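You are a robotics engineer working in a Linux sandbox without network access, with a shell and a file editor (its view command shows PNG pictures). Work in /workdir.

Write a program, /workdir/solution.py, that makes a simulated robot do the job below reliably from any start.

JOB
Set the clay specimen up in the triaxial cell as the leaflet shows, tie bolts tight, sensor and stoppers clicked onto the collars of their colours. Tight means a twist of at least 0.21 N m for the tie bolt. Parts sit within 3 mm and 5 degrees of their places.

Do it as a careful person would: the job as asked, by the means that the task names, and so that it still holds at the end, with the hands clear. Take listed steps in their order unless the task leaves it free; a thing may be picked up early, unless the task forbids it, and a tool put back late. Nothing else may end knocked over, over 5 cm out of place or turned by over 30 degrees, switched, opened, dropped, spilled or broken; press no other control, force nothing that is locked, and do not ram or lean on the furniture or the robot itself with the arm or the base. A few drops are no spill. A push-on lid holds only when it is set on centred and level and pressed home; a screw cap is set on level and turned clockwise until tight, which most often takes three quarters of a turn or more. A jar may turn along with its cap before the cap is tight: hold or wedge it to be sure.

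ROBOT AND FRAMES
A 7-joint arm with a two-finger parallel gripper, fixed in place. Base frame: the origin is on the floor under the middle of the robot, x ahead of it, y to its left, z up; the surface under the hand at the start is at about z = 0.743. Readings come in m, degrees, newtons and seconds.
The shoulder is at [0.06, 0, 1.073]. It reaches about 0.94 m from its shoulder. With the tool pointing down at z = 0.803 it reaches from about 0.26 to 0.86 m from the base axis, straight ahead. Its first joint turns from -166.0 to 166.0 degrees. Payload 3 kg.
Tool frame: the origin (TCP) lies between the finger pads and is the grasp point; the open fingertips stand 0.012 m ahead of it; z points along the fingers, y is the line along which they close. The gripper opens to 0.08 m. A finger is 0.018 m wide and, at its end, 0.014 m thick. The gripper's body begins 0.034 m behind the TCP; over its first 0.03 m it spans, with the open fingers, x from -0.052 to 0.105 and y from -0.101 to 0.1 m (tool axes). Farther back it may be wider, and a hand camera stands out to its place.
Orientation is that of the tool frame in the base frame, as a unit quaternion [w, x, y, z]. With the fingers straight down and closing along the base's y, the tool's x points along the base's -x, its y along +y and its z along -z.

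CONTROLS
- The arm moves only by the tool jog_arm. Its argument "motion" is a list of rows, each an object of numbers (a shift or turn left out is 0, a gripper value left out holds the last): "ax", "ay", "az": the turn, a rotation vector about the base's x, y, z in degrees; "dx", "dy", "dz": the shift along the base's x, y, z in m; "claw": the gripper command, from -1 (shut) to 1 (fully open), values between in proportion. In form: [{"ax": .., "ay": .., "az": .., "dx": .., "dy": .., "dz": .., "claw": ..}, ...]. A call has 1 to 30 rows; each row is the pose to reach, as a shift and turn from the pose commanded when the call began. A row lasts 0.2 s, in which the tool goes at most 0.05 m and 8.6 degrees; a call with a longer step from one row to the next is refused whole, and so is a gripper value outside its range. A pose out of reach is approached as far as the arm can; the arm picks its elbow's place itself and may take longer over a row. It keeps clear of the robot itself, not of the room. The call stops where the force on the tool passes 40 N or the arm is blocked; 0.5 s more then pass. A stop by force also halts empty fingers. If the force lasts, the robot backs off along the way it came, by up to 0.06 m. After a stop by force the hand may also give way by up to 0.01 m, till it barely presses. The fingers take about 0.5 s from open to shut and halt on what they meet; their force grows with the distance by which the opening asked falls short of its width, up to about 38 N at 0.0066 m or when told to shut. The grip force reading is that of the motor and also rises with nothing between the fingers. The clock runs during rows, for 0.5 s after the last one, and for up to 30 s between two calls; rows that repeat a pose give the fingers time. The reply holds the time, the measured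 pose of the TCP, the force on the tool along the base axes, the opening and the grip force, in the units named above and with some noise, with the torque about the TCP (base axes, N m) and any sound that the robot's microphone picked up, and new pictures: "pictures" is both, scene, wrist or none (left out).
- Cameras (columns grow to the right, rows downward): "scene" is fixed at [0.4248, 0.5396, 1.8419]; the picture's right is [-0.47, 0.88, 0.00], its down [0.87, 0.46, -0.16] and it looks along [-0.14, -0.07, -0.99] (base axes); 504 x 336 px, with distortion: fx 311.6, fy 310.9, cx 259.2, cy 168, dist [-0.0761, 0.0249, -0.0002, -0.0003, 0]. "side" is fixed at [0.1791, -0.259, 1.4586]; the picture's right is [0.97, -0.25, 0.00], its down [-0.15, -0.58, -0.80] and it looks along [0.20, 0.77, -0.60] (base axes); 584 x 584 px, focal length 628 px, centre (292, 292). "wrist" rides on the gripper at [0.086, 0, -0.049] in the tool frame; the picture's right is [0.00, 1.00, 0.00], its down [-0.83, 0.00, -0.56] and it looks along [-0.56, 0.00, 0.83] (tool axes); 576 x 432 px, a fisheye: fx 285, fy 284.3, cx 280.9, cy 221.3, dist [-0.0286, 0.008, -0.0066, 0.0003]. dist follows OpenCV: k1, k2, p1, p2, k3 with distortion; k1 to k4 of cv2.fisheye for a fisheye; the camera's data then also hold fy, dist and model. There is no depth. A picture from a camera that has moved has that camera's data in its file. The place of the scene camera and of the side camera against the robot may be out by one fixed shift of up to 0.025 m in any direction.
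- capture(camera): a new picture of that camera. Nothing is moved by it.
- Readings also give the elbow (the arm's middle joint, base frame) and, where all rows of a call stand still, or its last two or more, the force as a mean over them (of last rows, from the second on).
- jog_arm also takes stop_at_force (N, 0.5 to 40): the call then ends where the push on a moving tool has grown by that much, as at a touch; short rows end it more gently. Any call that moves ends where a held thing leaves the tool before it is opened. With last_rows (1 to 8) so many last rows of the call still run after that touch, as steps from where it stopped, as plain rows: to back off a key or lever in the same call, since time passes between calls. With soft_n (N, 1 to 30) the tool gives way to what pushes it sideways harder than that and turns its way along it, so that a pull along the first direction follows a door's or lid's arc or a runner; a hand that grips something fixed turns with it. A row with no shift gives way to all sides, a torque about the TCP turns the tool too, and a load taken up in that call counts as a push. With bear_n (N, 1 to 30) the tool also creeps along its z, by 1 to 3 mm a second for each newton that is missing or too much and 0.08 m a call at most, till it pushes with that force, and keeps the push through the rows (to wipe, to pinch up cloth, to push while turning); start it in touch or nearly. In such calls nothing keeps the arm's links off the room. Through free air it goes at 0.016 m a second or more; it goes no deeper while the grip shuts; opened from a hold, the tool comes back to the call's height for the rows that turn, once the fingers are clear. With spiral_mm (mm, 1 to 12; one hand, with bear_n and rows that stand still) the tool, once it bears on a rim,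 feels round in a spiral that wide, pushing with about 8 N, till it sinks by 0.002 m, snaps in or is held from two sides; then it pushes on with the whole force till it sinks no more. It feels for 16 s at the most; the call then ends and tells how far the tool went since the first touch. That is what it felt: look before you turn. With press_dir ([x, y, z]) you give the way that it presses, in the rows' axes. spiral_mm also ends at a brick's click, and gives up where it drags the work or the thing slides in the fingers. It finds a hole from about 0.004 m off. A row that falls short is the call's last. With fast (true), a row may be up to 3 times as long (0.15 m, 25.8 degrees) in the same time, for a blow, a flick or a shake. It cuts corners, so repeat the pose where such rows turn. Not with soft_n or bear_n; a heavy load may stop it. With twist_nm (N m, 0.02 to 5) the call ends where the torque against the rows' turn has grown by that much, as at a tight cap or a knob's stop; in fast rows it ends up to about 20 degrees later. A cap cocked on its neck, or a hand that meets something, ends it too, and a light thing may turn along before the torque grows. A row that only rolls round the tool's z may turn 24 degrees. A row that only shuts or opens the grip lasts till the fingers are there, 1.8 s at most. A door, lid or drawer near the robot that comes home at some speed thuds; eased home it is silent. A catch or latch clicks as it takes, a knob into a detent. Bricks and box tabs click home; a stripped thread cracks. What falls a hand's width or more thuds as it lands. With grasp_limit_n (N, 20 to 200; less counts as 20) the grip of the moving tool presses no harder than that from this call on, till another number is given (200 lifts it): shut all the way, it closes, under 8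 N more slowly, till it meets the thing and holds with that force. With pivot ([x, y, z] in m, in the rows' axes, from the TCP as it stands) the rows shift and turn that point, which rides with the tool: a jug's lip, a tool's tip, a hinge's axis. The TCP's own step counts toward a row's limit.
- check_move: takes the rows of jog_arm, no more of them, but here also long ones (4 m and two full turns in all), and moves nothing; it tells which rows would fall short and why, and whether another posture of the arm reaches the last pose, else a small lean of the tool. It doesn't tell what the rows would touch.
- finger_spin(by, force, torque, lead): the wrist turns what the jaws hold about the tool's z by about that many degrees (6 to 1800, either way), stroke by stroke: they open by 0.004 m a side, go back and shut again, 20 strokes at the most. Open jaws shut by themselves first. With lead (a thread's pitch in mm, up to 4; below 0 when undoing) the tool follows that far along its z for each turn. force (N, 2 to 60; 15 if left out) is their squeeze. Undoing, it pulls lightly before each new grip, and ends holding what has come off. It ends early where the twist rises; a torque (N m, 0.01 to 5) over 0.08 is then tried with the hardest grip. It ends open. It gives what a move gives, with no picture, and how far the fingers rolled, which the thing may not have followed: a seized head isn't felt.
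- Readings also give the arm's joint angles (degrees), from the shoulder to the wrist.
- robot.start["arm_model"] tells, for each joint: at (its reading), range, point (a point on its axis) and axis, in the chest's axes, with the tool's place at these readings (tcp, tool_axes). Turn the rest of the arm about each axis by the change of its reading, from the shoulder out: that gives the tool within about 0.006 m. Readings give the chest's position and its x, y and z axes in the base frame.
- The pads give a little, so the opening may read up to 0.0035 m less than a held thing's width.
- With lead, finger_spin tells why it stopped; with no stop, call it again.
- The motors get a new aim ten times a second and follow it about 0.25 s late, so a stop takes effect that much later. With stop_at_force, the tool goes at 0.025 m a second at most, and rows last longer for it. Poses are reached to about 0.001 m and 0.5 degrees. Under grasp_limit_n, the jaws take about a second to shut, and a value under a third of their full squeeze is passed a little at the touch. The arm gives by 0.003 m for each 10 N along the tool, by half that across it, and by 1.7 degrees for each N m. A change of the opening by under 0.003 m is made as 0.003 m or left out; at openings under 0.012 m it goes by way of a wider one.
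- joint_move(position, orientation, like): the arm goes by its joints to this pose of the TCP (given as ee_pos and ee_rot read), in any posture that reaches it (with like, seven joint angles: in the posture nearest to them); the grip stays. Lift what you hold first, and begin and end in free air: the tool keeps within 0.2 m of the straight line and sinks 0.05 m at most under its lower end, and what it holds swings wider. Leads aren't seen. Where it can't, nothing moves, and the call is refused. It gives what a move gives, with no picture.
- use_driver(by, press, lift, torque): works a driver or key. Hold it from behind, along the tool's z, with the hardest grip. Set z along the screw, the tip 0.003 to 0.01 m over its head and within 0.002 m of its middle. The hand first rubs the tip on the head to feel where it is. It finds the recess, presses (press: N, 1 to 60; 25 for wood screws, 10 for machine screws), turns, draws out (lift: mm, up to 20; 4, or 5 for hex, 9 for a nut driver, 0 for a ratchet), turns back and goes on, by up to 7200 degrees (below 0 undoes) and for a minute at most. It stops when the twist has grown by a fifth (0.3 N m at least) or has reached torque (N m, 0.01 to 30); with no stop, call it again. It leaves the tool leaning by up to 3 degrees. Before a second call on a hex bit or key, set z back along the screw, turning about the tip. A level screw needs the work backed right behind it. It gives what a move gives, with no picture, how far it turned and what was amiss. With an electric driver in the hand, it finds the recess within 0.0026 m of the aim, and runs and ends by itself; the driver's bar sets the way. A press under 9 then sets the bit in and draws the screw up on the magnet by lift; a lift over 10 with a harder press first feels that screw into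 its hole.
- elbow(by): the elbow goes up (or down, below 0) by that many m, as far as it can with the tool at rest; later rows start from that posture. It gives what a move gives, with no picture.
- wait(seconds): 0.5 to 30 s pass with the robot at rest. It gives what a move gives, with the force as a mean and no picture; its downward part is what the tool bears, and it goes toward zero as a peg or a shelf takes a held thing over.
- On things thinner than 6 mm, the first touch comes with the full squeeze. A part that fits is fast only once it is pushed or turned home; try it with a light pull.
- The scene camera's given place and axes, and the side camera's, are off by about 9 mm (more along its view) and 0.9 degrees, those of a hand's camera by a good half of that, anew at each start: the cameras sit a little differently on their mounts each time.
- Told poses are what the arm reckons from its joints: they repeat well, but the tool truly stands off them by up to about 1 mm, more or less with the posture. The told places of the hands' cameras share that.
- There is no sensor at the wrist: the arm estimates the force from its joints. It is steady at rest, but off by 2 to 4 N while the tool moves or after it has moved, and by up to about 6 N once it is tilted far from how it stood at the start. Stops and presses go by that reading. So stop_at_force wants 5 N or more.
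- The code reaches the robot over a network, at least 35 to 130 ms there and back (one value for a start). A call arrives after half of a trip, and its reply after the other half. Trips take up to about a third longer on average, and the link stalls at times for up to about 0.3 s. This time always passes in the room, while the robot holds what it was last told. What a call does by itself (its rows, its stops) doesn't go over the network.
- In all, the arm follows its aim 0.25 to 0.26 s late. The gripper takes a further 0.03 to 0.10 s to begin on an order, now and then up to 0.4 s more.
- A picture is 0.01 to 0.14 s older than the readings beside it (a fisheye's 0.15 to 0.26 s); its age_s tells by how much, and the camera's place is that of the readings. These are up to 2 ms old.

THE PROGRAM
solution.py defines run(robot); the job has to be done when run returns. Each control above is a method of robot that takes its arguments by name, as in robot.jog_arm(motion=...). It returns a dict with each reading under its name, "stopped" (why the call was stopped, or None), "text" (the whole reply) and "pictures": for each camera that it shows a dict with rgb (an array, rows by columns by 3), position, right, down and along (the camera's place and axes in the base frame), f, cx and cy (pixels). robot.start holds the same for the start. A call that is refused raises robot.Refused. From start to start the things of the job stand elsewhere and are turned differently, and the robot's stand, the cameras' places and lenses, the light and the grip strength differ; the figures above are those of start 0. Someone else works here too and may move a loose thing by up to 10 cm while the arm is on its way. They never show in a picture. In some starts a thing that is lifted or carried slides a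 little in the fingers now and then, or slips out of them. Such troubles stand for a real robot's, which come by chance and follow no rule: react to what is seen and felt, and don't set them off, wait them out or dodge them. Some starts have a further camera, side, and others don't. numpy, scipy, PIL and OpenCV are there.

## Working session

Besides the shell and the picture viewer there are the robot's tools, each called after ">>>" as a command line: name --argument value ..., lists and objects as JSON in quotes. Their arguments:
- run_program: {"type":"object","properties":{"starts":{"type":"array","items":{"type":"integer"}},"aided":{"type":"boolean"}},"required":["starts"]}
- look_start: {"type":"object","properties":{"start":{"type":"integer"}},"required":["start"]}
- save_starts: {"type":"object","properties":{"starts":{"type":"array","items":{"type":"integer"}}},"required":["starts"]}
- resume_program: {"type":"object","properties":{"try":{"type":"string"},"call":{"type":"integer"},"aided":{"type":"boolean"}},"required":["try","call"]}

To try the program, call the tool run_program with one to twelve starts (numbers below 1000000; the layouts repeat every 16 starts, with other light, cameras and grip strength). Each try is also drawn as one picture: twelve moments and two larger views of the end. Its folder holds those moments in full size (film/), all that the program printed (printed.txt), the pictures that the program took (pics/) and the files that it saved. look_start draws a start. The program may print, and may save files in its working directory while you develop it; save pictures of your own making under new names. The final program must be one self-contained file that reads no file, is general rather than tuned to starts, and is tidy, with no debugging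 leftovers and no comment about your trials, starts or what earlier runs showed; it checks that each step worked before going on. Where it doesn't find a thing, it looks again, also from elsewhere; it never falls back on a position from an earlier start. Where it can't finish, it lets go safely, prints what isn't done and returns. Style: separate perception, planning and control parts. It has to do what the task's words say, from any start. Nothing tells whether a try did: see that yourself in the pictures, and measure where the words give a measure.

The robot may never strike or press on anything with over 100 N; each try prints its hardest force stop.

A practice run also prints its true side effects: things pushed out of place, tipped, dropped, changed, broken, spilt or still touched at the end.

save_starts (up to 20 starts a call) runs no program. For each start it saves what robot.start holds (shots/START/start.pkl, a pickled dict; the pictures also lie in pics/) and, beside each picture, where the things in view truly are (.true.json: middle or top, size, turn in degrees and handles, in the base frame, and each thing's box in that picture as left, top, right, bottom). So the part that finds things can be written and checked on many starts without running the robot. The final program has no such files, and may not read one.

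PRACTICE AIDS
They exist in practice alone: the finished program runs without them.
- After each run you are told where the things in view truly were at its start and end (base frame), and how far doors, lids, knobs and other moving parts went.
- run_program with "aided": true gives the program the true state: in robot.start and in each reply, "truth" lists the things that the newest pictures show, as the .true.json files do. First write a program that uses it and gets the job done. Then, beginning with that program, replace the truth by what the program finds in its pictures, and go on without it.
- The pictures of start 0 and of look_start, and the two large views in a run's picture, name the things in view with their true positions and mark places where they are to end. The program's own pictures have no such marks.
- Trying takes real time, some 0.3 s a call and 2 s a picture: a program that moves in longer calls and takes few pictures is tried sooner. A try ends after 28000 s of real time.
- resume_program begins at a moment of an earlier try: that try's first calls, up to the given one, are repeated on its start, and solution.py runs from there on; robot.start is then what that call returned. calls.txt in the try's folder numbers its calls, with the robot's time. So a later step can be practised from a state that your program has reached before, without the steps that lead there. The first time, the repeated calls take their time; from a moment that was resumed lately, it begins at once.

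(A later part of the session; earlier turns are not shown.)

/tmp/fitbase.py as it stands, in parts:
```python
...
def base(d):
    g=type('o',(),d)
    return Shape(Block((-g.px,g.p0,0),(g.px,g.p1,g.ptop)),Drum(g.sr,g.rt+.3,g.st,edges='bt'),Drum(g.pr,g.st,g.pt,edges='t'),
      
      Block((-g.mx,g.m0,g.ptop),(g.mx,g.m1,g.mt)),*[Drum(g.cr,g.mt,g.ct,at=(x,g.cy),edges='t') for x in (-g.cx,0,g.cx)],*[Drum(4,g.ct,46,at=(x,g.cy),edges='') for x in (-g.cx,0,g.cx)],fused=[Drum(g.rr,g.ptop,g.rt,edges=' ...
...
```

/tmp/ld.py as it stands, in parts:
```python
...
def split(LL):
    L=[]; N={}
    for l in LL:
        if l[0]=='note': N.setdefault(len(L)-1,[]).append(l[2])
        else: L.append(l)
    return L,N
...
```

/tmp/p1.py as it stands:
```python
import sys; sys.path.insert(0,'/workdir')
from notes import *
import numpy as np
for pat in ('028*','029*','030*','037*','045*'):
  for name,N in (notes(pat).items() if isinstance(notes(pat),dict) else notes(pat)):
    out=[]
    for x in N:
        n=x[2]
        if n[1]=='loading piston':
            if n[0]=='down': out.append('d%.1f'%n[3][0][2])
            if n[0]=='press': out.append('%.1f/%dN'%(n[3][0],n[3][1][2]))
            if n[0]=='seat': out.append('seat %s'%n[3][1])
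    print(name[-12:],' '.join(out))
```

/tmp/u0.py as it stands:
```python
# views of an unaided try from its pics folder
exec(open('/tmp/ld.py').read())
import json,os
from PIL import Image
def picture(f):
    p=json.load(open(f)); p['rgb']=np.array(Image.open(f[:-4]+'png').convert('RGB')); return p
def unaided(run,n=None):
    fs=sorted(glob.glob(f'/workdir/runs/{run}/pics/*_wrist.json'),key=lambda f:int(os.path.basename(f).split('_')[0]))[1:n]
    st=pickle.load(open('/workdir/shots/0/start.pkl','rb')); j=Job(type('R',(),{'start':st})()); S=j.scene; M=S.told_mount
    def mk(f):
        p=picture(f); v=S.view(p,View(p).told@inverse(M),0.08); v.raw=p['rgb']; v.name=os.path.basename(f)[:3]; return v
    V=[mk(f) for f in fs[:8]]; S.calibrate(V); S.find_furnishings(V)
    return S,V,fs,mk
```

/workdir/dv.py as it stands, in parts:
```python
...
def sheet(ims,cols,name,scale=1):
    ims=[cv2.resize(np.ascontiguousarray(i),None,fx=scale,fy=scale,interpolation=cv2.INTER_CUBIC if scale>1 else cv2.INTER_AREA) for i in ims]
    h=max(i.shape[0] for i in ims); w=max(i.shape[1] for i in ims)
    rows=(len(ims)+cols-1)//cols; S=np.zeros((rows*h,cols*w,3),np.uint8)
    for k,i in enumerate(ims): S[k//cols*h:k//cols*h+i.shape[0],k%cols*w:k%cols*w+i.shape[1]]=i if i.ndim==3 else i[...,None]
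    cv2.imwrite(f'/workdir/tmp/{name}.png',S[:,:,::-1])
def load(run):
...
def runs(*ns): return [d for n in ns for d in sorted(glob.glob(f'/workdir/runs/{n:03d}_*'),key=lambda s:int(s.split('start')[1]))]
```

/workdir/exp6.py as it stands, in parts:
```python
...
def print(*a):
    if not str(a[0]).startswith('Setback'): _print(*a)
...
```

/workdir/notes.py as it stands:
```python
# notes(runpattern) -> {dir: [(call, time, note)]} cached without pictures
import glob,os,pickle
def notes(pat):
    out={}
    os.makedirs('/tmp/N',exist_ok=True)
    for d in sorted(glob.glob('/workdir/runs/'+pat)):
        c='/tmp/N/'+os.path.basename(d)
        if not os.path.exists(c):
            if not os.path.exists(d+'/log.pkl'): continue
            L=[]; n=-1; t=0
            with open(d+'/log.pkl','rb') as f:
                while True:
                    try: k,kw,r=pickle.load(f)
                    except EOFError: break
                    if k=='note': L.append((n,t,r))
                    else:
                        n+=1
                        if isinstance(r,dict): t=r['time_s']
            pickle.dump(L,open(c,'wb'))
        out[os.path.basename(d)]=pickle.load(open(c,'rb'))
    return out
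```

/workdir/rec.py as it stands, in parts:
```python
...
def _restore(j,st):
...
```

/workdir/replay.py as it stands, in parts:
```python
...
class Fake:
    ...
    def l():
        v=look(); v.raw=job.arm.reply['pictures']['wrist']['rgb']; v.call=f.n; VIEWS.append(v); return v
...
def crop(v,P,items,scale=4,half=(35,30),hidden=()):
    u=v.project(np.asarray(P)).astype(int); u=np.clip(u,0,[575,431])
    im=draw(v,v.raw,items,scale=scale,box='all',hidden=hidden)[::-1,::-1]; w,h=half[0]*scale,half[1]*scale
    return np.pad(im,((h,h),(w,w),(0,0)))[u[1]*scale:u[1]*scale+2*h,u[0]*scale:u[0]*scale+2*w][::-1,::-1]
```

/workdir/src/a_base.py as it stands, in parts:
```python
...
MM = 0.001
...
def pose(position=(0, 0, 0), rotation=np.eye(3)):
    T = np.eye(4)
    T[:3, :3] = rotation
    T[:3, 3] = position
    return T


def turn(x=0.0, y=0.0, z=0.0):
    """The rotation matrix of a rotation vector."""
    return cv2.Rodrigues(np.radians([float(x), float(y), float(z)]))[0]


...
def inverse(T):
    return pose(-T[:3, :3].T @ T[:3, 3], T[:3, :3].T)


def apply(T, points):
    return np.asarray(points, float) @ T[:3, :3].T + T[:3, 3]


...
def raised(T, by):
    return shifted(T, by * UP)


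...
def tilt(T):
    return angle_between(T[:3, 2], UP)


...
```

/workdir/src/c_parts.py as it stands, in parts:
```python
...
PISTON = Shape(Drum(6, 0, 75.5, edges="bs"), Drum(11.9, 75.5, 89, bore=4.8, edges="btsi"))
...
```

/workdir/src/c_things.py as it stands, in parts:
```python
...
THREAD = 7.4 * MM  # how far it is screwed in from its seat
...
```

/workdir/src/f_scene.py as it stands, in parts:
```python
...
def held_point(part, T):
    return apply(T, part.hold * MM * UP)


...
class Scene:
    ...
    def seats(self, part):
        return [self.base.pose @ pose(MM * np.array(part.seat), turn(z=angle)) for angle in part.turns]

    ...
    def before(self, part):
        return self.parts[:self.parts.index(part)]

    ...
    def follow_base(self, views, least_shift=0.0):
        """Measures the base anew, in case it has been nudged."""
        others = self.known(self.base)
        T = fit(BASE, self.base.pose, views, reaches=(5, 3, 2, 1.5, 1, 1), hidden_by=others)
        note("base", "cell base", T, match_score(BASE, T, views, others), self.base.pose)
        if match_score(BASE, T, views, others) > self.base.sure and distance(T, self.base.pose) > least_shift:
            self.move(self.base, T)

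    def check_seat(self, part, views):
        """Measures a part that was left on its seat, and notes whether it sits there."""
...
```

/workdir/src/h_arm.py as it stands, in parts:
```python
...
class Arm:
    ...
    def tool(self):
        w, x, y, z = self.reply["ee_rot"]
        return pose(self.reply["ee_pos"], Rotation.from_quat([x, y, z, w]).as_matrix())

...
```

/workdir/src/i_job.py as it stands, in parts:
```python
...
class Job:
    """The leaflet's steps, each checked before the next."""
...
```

```bash
cd /workdir && sed -i 's/n=x\[1\] if not isinstance(x\[0\],str) else x/n=x[2]/' /tmp/p1.py && timeout 300 python3 /tmp/p1.py; cat > /tmp/p2.py <<'E'
exec(open('/tmp/u0.py').read())
S,V,fs,mk=unaided('046_start110')
B=S.base.pose; print(B[:3,3])
for f in fs:
    p=json.load(open(f)); v=None
    axes=np.array([p['right'],p['down'],p['along']]).T; T=pose(p['position'],axes)@inverse(S.told_mount)
    q=apply(inverse(B),T[:3,3])/MM; n=int(os.path.basename(f).split('_')[0])
    if 580<n<760: print(n,q.round(1),end=' | ')
E
python3 /tmp/p2.py
```

```text
028_start60 
[0.378 0.6   0.739]
581 [370.4  94.1 102.4] | 583 [358.   90.  102.4] | 586 [364.3  92.6  80.9] | 588 [364.5  92.9  40. ] | 591 [364.3  93.7  40.2] | 593 [364.9  93.8  54.4] | 598 [  2.   -1.7 284.8] | 600 [  2.6  -1.  268.3] | 602 [  2.2  -1.9 261. ] | 609 [-10.8 -12.3 347.2] | 611 [ 12.4 -12.1 346.7] | 614 [ 178.8 -150.3  179.9] | 619 [ 213.3 -203.3   65.9] | 621 [ 213.5 -201.6   16.7] | 624 [ 212.8 -202.1   16.2] | 626 [ 212.9 -202.2   31.3] | 639 [ -47.9 -107.7  102.7] | 641 [ -49.2 -107.8   86. ] | 643 [ -48.5 -107.3   80.2] | 659 [ -77.1 -129.5  195.1] | 661 [ -22.4 -130.   194.5] | 665 [328.7  -5.6 180.4] | 671 [301.5 -63.6  66.6] | 673 [301.5 -62.8  16.6] | 676 [302.6 -63.1  16.4] | 678 [302.3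 -62.6  30.8] | 692 [  17.9 -120.8  112.6] | 694 [   4.6 -106.8   92.6] | 696 [   4.8 -106.4   87.3] | 711 [ -26.7 -130.   201.9] | 713 [  27.2 -129.9  202. ] | 715 [ 291.8 -115.1  179.9] | 721 [ 308.  -176.2   66.4] | 723 [ 308.3 -175.5   16.9] | 726 [ 308.2 -175.2   15.8] | 728 [ 308.3 -175.5   31. ] | 734 [  74.1 -109.1  105.3] | 736 [  55.8 -104.6   86.4] | 738 [  55.1 -104.1   80.7] | 741 [  54.8 -103.4   73. ] | 754 [  23.1 -130.   194.3] | 756 [  77.1 -130.2  194.4] | 759 [-10.  -12.5 347.1] | Traceback (most recent call last):
  File "/tmp/p1.py", line 11, in <module>
    if n[0]=='press': out.append('%.1f/%dN'%(n[3][0],n[3][1][2]))
                                 ~~~~~~~~~~^~~~~~~~~~~~~~~~~~~~~
TypeError: only length-1 arrays can be converted to Python scalars
```

```bash
cd /workdir && sed -i "s/%(n\[3\]\[0\],n\[3\]\[1\]\[2\])/%(np.ravel(n[3][0])[-1],n[3][1][2])/" /tmp/p1.py && timeout 300 python3 /tmp/p1.py; sed -i 's/580<n<760/500<n<581/' /tmp/p2.py; python3 /tmp/p2.py; echo; grep -n "" runs/046_start110/calls.txt | sed -n 535,570p | cut -d: -f2 | tr '\n' '|'
```

```text
028_start60 
028_start61 d3.8 0.0/9N seat [ 0.7  0.1 -0.1]
028_start62 
028_start63 d44.5 8.4/11N -0.1/14N seat [ 0.4  1.3 -0.5]
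028_start64 d44.2 9.3/9N -0.1/10N seat [-0.7  1.9  0.2]
028_start65 d37.4 4.3/8N -0.0/9N seat [ 0.7  0.4 -0. ]
028_start66 
028_start67 d38.5 4.0/9N 0.4/10N 0.3/12N seat [ 0.5  0.5 -0.1]
029_start60 d37.4 5.0/9N 0.5/10N 0.4/12N 0.3/13N seat [ 0.3  1.4 -0.2]
029_start62 d44.4 4.5/8N 0.2/10N seat [ 0.4  1.1 -0.4]
029_start66 d45.3 5.3/6N 0.5/8N 0.4/10N seat [ 1.2  0.7 -0.2]
029_start68 d45.0 8.7/14N 1.0/16N -0.3/17N seat [ 0.9  1.3 -0.3]
029_start69 d44.8 6.4/11N 0.3/13N seat [0.  0.8 0.2]
029_start70 d44.3 9.2/18N -0.4/19N seat [ 1.  -0.3 -0.3]
029_start71 d44.3 9.9/19N -0.8/21N seat [ 0.3  1.3 -0.6]
029_start72 d44.2 9.1/16N 0.6/18N -0.6/18N seat [0.6 0.5 0.1]
030_start60 d43.7 4.7/7N 0.3/10N seat [-0.4  1.4 -0.3]
030_start73 d43.8 6.6/9N 0.2/11N seat [0.1 0.9 0.1]
030_start74 d44.1 7.4/12N -0.1/14N seat [ 1.4 -0.4 -0.1]
030_start75 d43.8 5.6/9N 0.0/9N seat [ 0.4  1.1 -0.2]
030_start76 d44.1 6.1/10N -0.2/10N seat [ 1.   0.9 -0.2]
030_start77 d44.9 7.2/13N 0.7/12N 0.6/13N 0.5/17N 0.4/17N seat [ 0.3  0.2 -0.2]
030_start78 d44.2 7.8/15N 0.6/17N -0.2/17N seat [ 1.5  1.2 -0.1]
030_start79 d44.1 5.1/9N 0.2/9N seat [ 0.3  0.5 -0.5]
037_start104 d42.4 5.6/12N 0.4/14N 0.3/16N seat [ 0.5  0.8 -0.4]
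037_start97 d44.6 6.1/11N 0.1/13N seat [ 0.7 -0.6 -0.1]
037_start99 d44.6 5.5/10N 0.3/12N seat [ 0.2  0.7 -0.1]
[0.378 0.6   0.739]
501 [-53.1 -31.  193.1] | 505 [ 53.4 -30.5 233.9] | 509 [ 53.8 -30.5 193.1] | 513 [ -0.4  61.6 233.7] | 517 [ -0.   63.3 193.5] | 521 [-53.5 -31.6 233.7] | 526 [-52.8 -31.  193.8] | 530 [ 53.9 -30.7 234.1] | 534 [ 52.3 -31.8 194.8] | 540 [-159.7  -10.1  250.9] | 542 [-188.2   42.   151.7] | 544 [-197.8   33.8  152. ] | 548 [-194.3   39.4  135.3] | 550 [-194.3   39.7   84.9] | 553 [-194.2   39.5   85. ] | 555 [-193.9   39.8   99.1] | 560 [ -0.7   1.7 311.6] | 562 [ -0.5   0.8 294.1] | 564 [ -1.2   1.9 287.8] | 574 [-11.2 -11.3 333.6] | 576 [ 11.7 -11.3 333.8] | 579 [384.5  34.8 201.6] | 
535 1658.5 s jog_arm|536 1659.5 s jog_arm|537 1660.7 s jog_arm|538 1662.0 s joint_move|539 1663.4 s joint_move|540 1665.5 s joint_move|541 1667.2 s jog_arm|542 1668.5 s jog_arm|543 1669.5 s jog_arm|544 1670.5 s jog_arm|545 1671.5 s jog_arm|546 1672.5 s jog_arm|547 1674.6 s jog_arm|548 1676.1 s jog_arm|549 1677.5 s jog_arm|550 1679.3 s jog_arm|551 1682.8 s joint_move|552 1683.8 s jog_arm|553 1686.9 s joint_move|554 1687.9 s jog_arm|555 1691.4 s joint_move|556 1694.3 s joint_move|557 1695.2 s jog_arm|558 1697.1 s jog_arm|559 1699.9 s joint_move|560 1702.4 s joint_move|561 1704.9 s joint_move|562 1705.9 s jog_arm|563 1708.5 s jog_arm|564 1709.5 s jog_arm|565 1710.3 s jog_arm|566 1711.9 s jog_arm|567 1712.9 s jog_arm|568 1713.9 s jog_arm|569 1714.9 s jog_arm|570 1716.2 s jog_arm|Traceback (most recent call last):
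  File "/tmp/p1.py", line 5, in <module>
    for name,N in (notes(pat).items() if isinstance(notes(pat),dict) else notes(pat)):
                                                    ~~~~~^^^^^
  File "/workdir/notes.py", line 18, in notes
    if isinstance(r,dict): t=r['time_s']
                             ~^^^^^^^^^^
KeyError: 'time_s'
```

```bash
cd /workdir && cat > /tmp/p3.py <<'E'
exec(open('/tmp/u0.py').read())
S,V,fs,mk=unaided('046_start110')
g=lambda n:mk(f'/workdir/runs/046_start110/pics/{n}_wrist.json')
vs=[g(574),g(576)]
for p in S.before(S.kinds['ball'][0]): p.pose=S.seats(p)[0]; p.carrier=S.base
for b in S.kinds['bolts']: b.pose=raised(b.pose,-THREAD)
def note(*a): print(a[0],a[1],(a[2][:3,3]/MM).round(1),a[3:5] if a[0]!='base' else a[3])
S.follow_base(vs,.5*MM); P=S.kinds['piston'][0]; H=S.kinds['head'][0]; seat=P.pose
S.check_seat(H,vs); S.check_seat(P,vs)
ims=[crop(v,held_point(P,seat),[(PISTON,seat)],scale=5,half=(45,45)) for v in vs]
for n in (555,560,564): v=g(n); ims.append(crop(v,apply(v.tool,(0,0,.03)),[(PISTON,v.tool@pose((0,0,.085),turn(y=180)))],scale=2,half=(80,112)))
sheet(ims,5,'a')
E
python3 /tmp/p3.py; awk '{print $1,$2-p,$4; p=$2}' runs/046_start110/calls.txt | sed -n 505,540p | tr '\n' '|'
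```

```text
base cell base [377.8 598.9 739.1] 0.8271900236606824
seat cell head [378.2 599.2 896.2] (0.7721279669187415, array([0.4, 0.2, 1.1]))
seat loading piston [378.2 600.4 890.6] (0.7122074874654664, array([0.8, 1.9, 2.9]))
505 1.8 jog_arm|506 0.9 jog_arm|507 1.6 jog_arm|508 0.9 jog_arm|509 1.8 jog_arm|510 2.7 jog_arm|511 4.4 jog_arm|512 2.2 jog_arm|513 1.9 jog_arm|514 2.5 jog_arm|515 1.5 jog_arm|516 1.6 jog_arm|517 6.6 joint_move|518 1 jog_arm|519 3.1 joint_move|520 1 jog_arm|521 3.1 joint_move|522 1.8 jog_arm|523 3.2 joint_move|524 1 jog_arm|525 5.4 joint_move|526 1 jog_arm|527 1.6 jog_arm|528 3.2 joint_move|529 1 jog_arm|530 2.3 jog_arm|531 1.2 jog_arm|532 0.9 jog_arm|533 1.5 jog_arm|534 1 jog_arm|535 1 jog_arm|536 1 jog_arm|537 1.2 jog_arm|538 1.3 joint_move|539 1.4 joint_move|540 2.1 joint_move|
```

View /workdir/tmp/a.png

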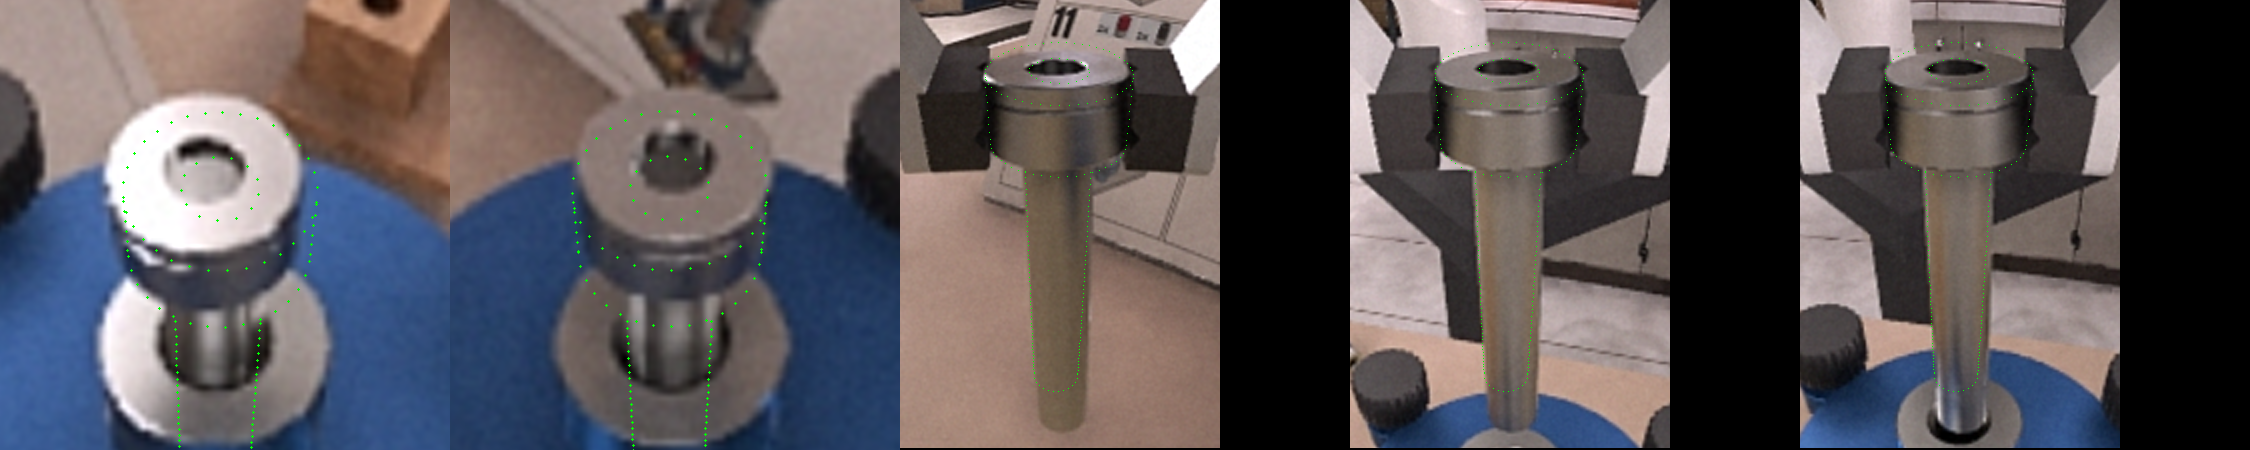

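```bash
cd /workdir && cat > /tmp/p4.py <<'E'
exec(open('/tmp/ld.py').read())
def toolof(r):
    w,x,y,z=r['ee_rot']; return pose(r['ee_pos'],Rotation.from_quat([x,y,z,w]).as_matrix())
st0=pickle.load(open('/workdir/shots/0/start.pkl','rb'))
for d in runs(29,30):
    LL=[]; on=False
    with open(d+'/log.pkl','rb') as f:
        while True:
            try: l=pickle.load(f)
            except EOFError: break
            if l[0]=='note' and l[2][0]=='step':
                if on and 'piston' not in l[2][1]: break
                if 'piston' in l[2][1]: on=True; LL=[]; st=l[2][3][0]
            if on: LL.append(l)
    if not on: continue
    j=Job(type('R',(),{'start':st0})()); P=_restore(j,st); S=j.scene; seat=S.seats(P['loading piston'])[0]
    out=[]; last=None; grip=None; tr=None
    for n,k,r in LL:
        if n!='note':
            if isinstance(r,dict):
                last=r
                if r.get('truth'): tr=r['truth']
        elif r[0]=='in hand': grip=inverse(toolof(last))@r[2]
        elif r[0] in('down','press'):
            T=toolof(last)@grip; out.append('%s %s'%(((apply(T,(0,0,.082))-apply(seat,(0,0,.082)))/MM).round(1),np.round(last['ft_force']).astype(int))); ti=tilt(T); pit=180-tilt(toolof(last))
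        elif r[0]=='seat':
            ax=np.mean([x['centre'] for x in tr if x['name']=='tie bolt'],0)
            out=[out[0],out[-1],'tilt %.1f pitch %d seen %s true %s'%(ti,pit,r[3][1],[((np.array(x['centre'])-ax)/MM).round(1) for x in tr if x['name']=='loading piston'][0])]
    print(d[-2:],' | '.join(out))
E
timeout 550 python3 /tmp/p4.py
```

```text
60 [ 0.4  0.6 37.4] [ 2  4 -2] | [0.  0.7 0.2] [ 1  2 14] | tilt 0.6 pitch 0 seen [ 0.3  1.4 -0.2] true [ 0.   0.3 87. ]
62 [ 0.1 -0.1 44.4] [1 2 1] | [0.1 0.5 0.3] [ 0  1 11] | tilt 0.3 pitch 10 seen [ 0.4  1.1 -0.4] true [-0.3 -0.  87. ]
66 [ 0.4 -0.1 45.3] [1 1 1] | [0.8 0.4 0.7] [ 1  2 11] | tilt 0.4 pitch 2 seen [ 1.2  0.7 -0.2] true [ 0.7  0.  87. ]
68 [ 0.5  0.4 45. ] [2 0 0] | [1.2 0.7 0.2] [-2 -3 17] | tilt 0.8 pitch 0 seen [ 0.9  1.3 -0.3] true [ 0.7  0.  87. ]
69 [-0.4 -0.4 44.8] [2 0 1] | [-0.7  0.4  0.1] [ 0 -6 13] | tilt 0.4 pitch 0 seen [0.  0.8 0.2] true [ 0.   0.3 87. ]
70 [-0.3 -0.4 44.3] [2 0 1] | [-0.3 -1.  -0.4] [-5  0 20] | tilt 0.6 pitch 0 seen [ 1.  -0.3 -0.3] true [ 0.   0.3 87. ]
71 [-0.2  0.4 44.4] [0 2 2] | [ 0.8  1.5 -1. ] [-3 -4 22] | tilt 0.7 pitch 9 seen [ 0.3  1.3 -0.6] true [ 1.  0. 87.]
72 [-0.5 -0.3 44.2] [-1  1  1] | [ 0.2  0.2 -0.7] [-4 -1 19] | tilt 0.6 pitch 0 seen [0.6 0.5 0.1] true [-0.3 -1.  87.7]
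60 [ 0.4 -0.8 43.5] [0 2 2] | [0.6 0.5 0.1] [-1  0 10] | tilt 0.0 pitch 0 seen [-0.4  1.4 -0.3] true [ 0.   0.3 87. ]
73 [-0.8 -0.3 43.9] [ 3  3 -3] | [-0.  -0.1  0.3] [ 0  2 11] | tilt 0.8 pitch 1 seen [0.1 0.9 0.1] true [-0.7  0.3 87.7]
74 [-0.2  0.3 44. ] [0 0 1] | [ 0.3  0.2 -0.2] [-7  0 15] | tilt 0.3 pitch 0 seen [ 1.4 -0.4 -0.1] true [ 0.7 -0.3 87. ]
75 [-0.4  0.3 43.8] [-1  1  1] | [-0.   0.5  0. ] [-1 -1 10] | tilt 0.4 pitch 0 seen [ 0.4  1.1 -0.2] true [ 0.3 -0.3 87. ]
76 [ 0.4  0.4 44. ] [-2  1 -1] | [ 0.5  0.6 -0.3] [ 1 -1 11] | tilt 0.2 pitch 0 seen [ 1.   0.9 -0.2] true [ 1.   0.3 87. ]
77 [-0.2  0.1 44.8] [-1  1  0] | [ 0.1 -0.2  0.3] [-2  1 17] | tilt 0.9 pitch 10 seen [ 0.3  0.2 -0.2] true [ 0.  -0.3 88. ]
78 [ 0.1  0.8 44.5] [-1  0  2] | [0.7 1.4 0.1] [-1 -2 18] | tilt 0.2 pitch 9 seen [ 1.5  1.2 -0.1] true [ 0. -0. 87.]
79 [-0.2  0.7 44.2] [ 0  1 -1] | [0.1 1.2 0.3] [ 0  3 10] | tilt 0.3 pitch 0 seen [ 0.3  0.5 -0.5] true [ 0.3 -0.3 87. ]
```

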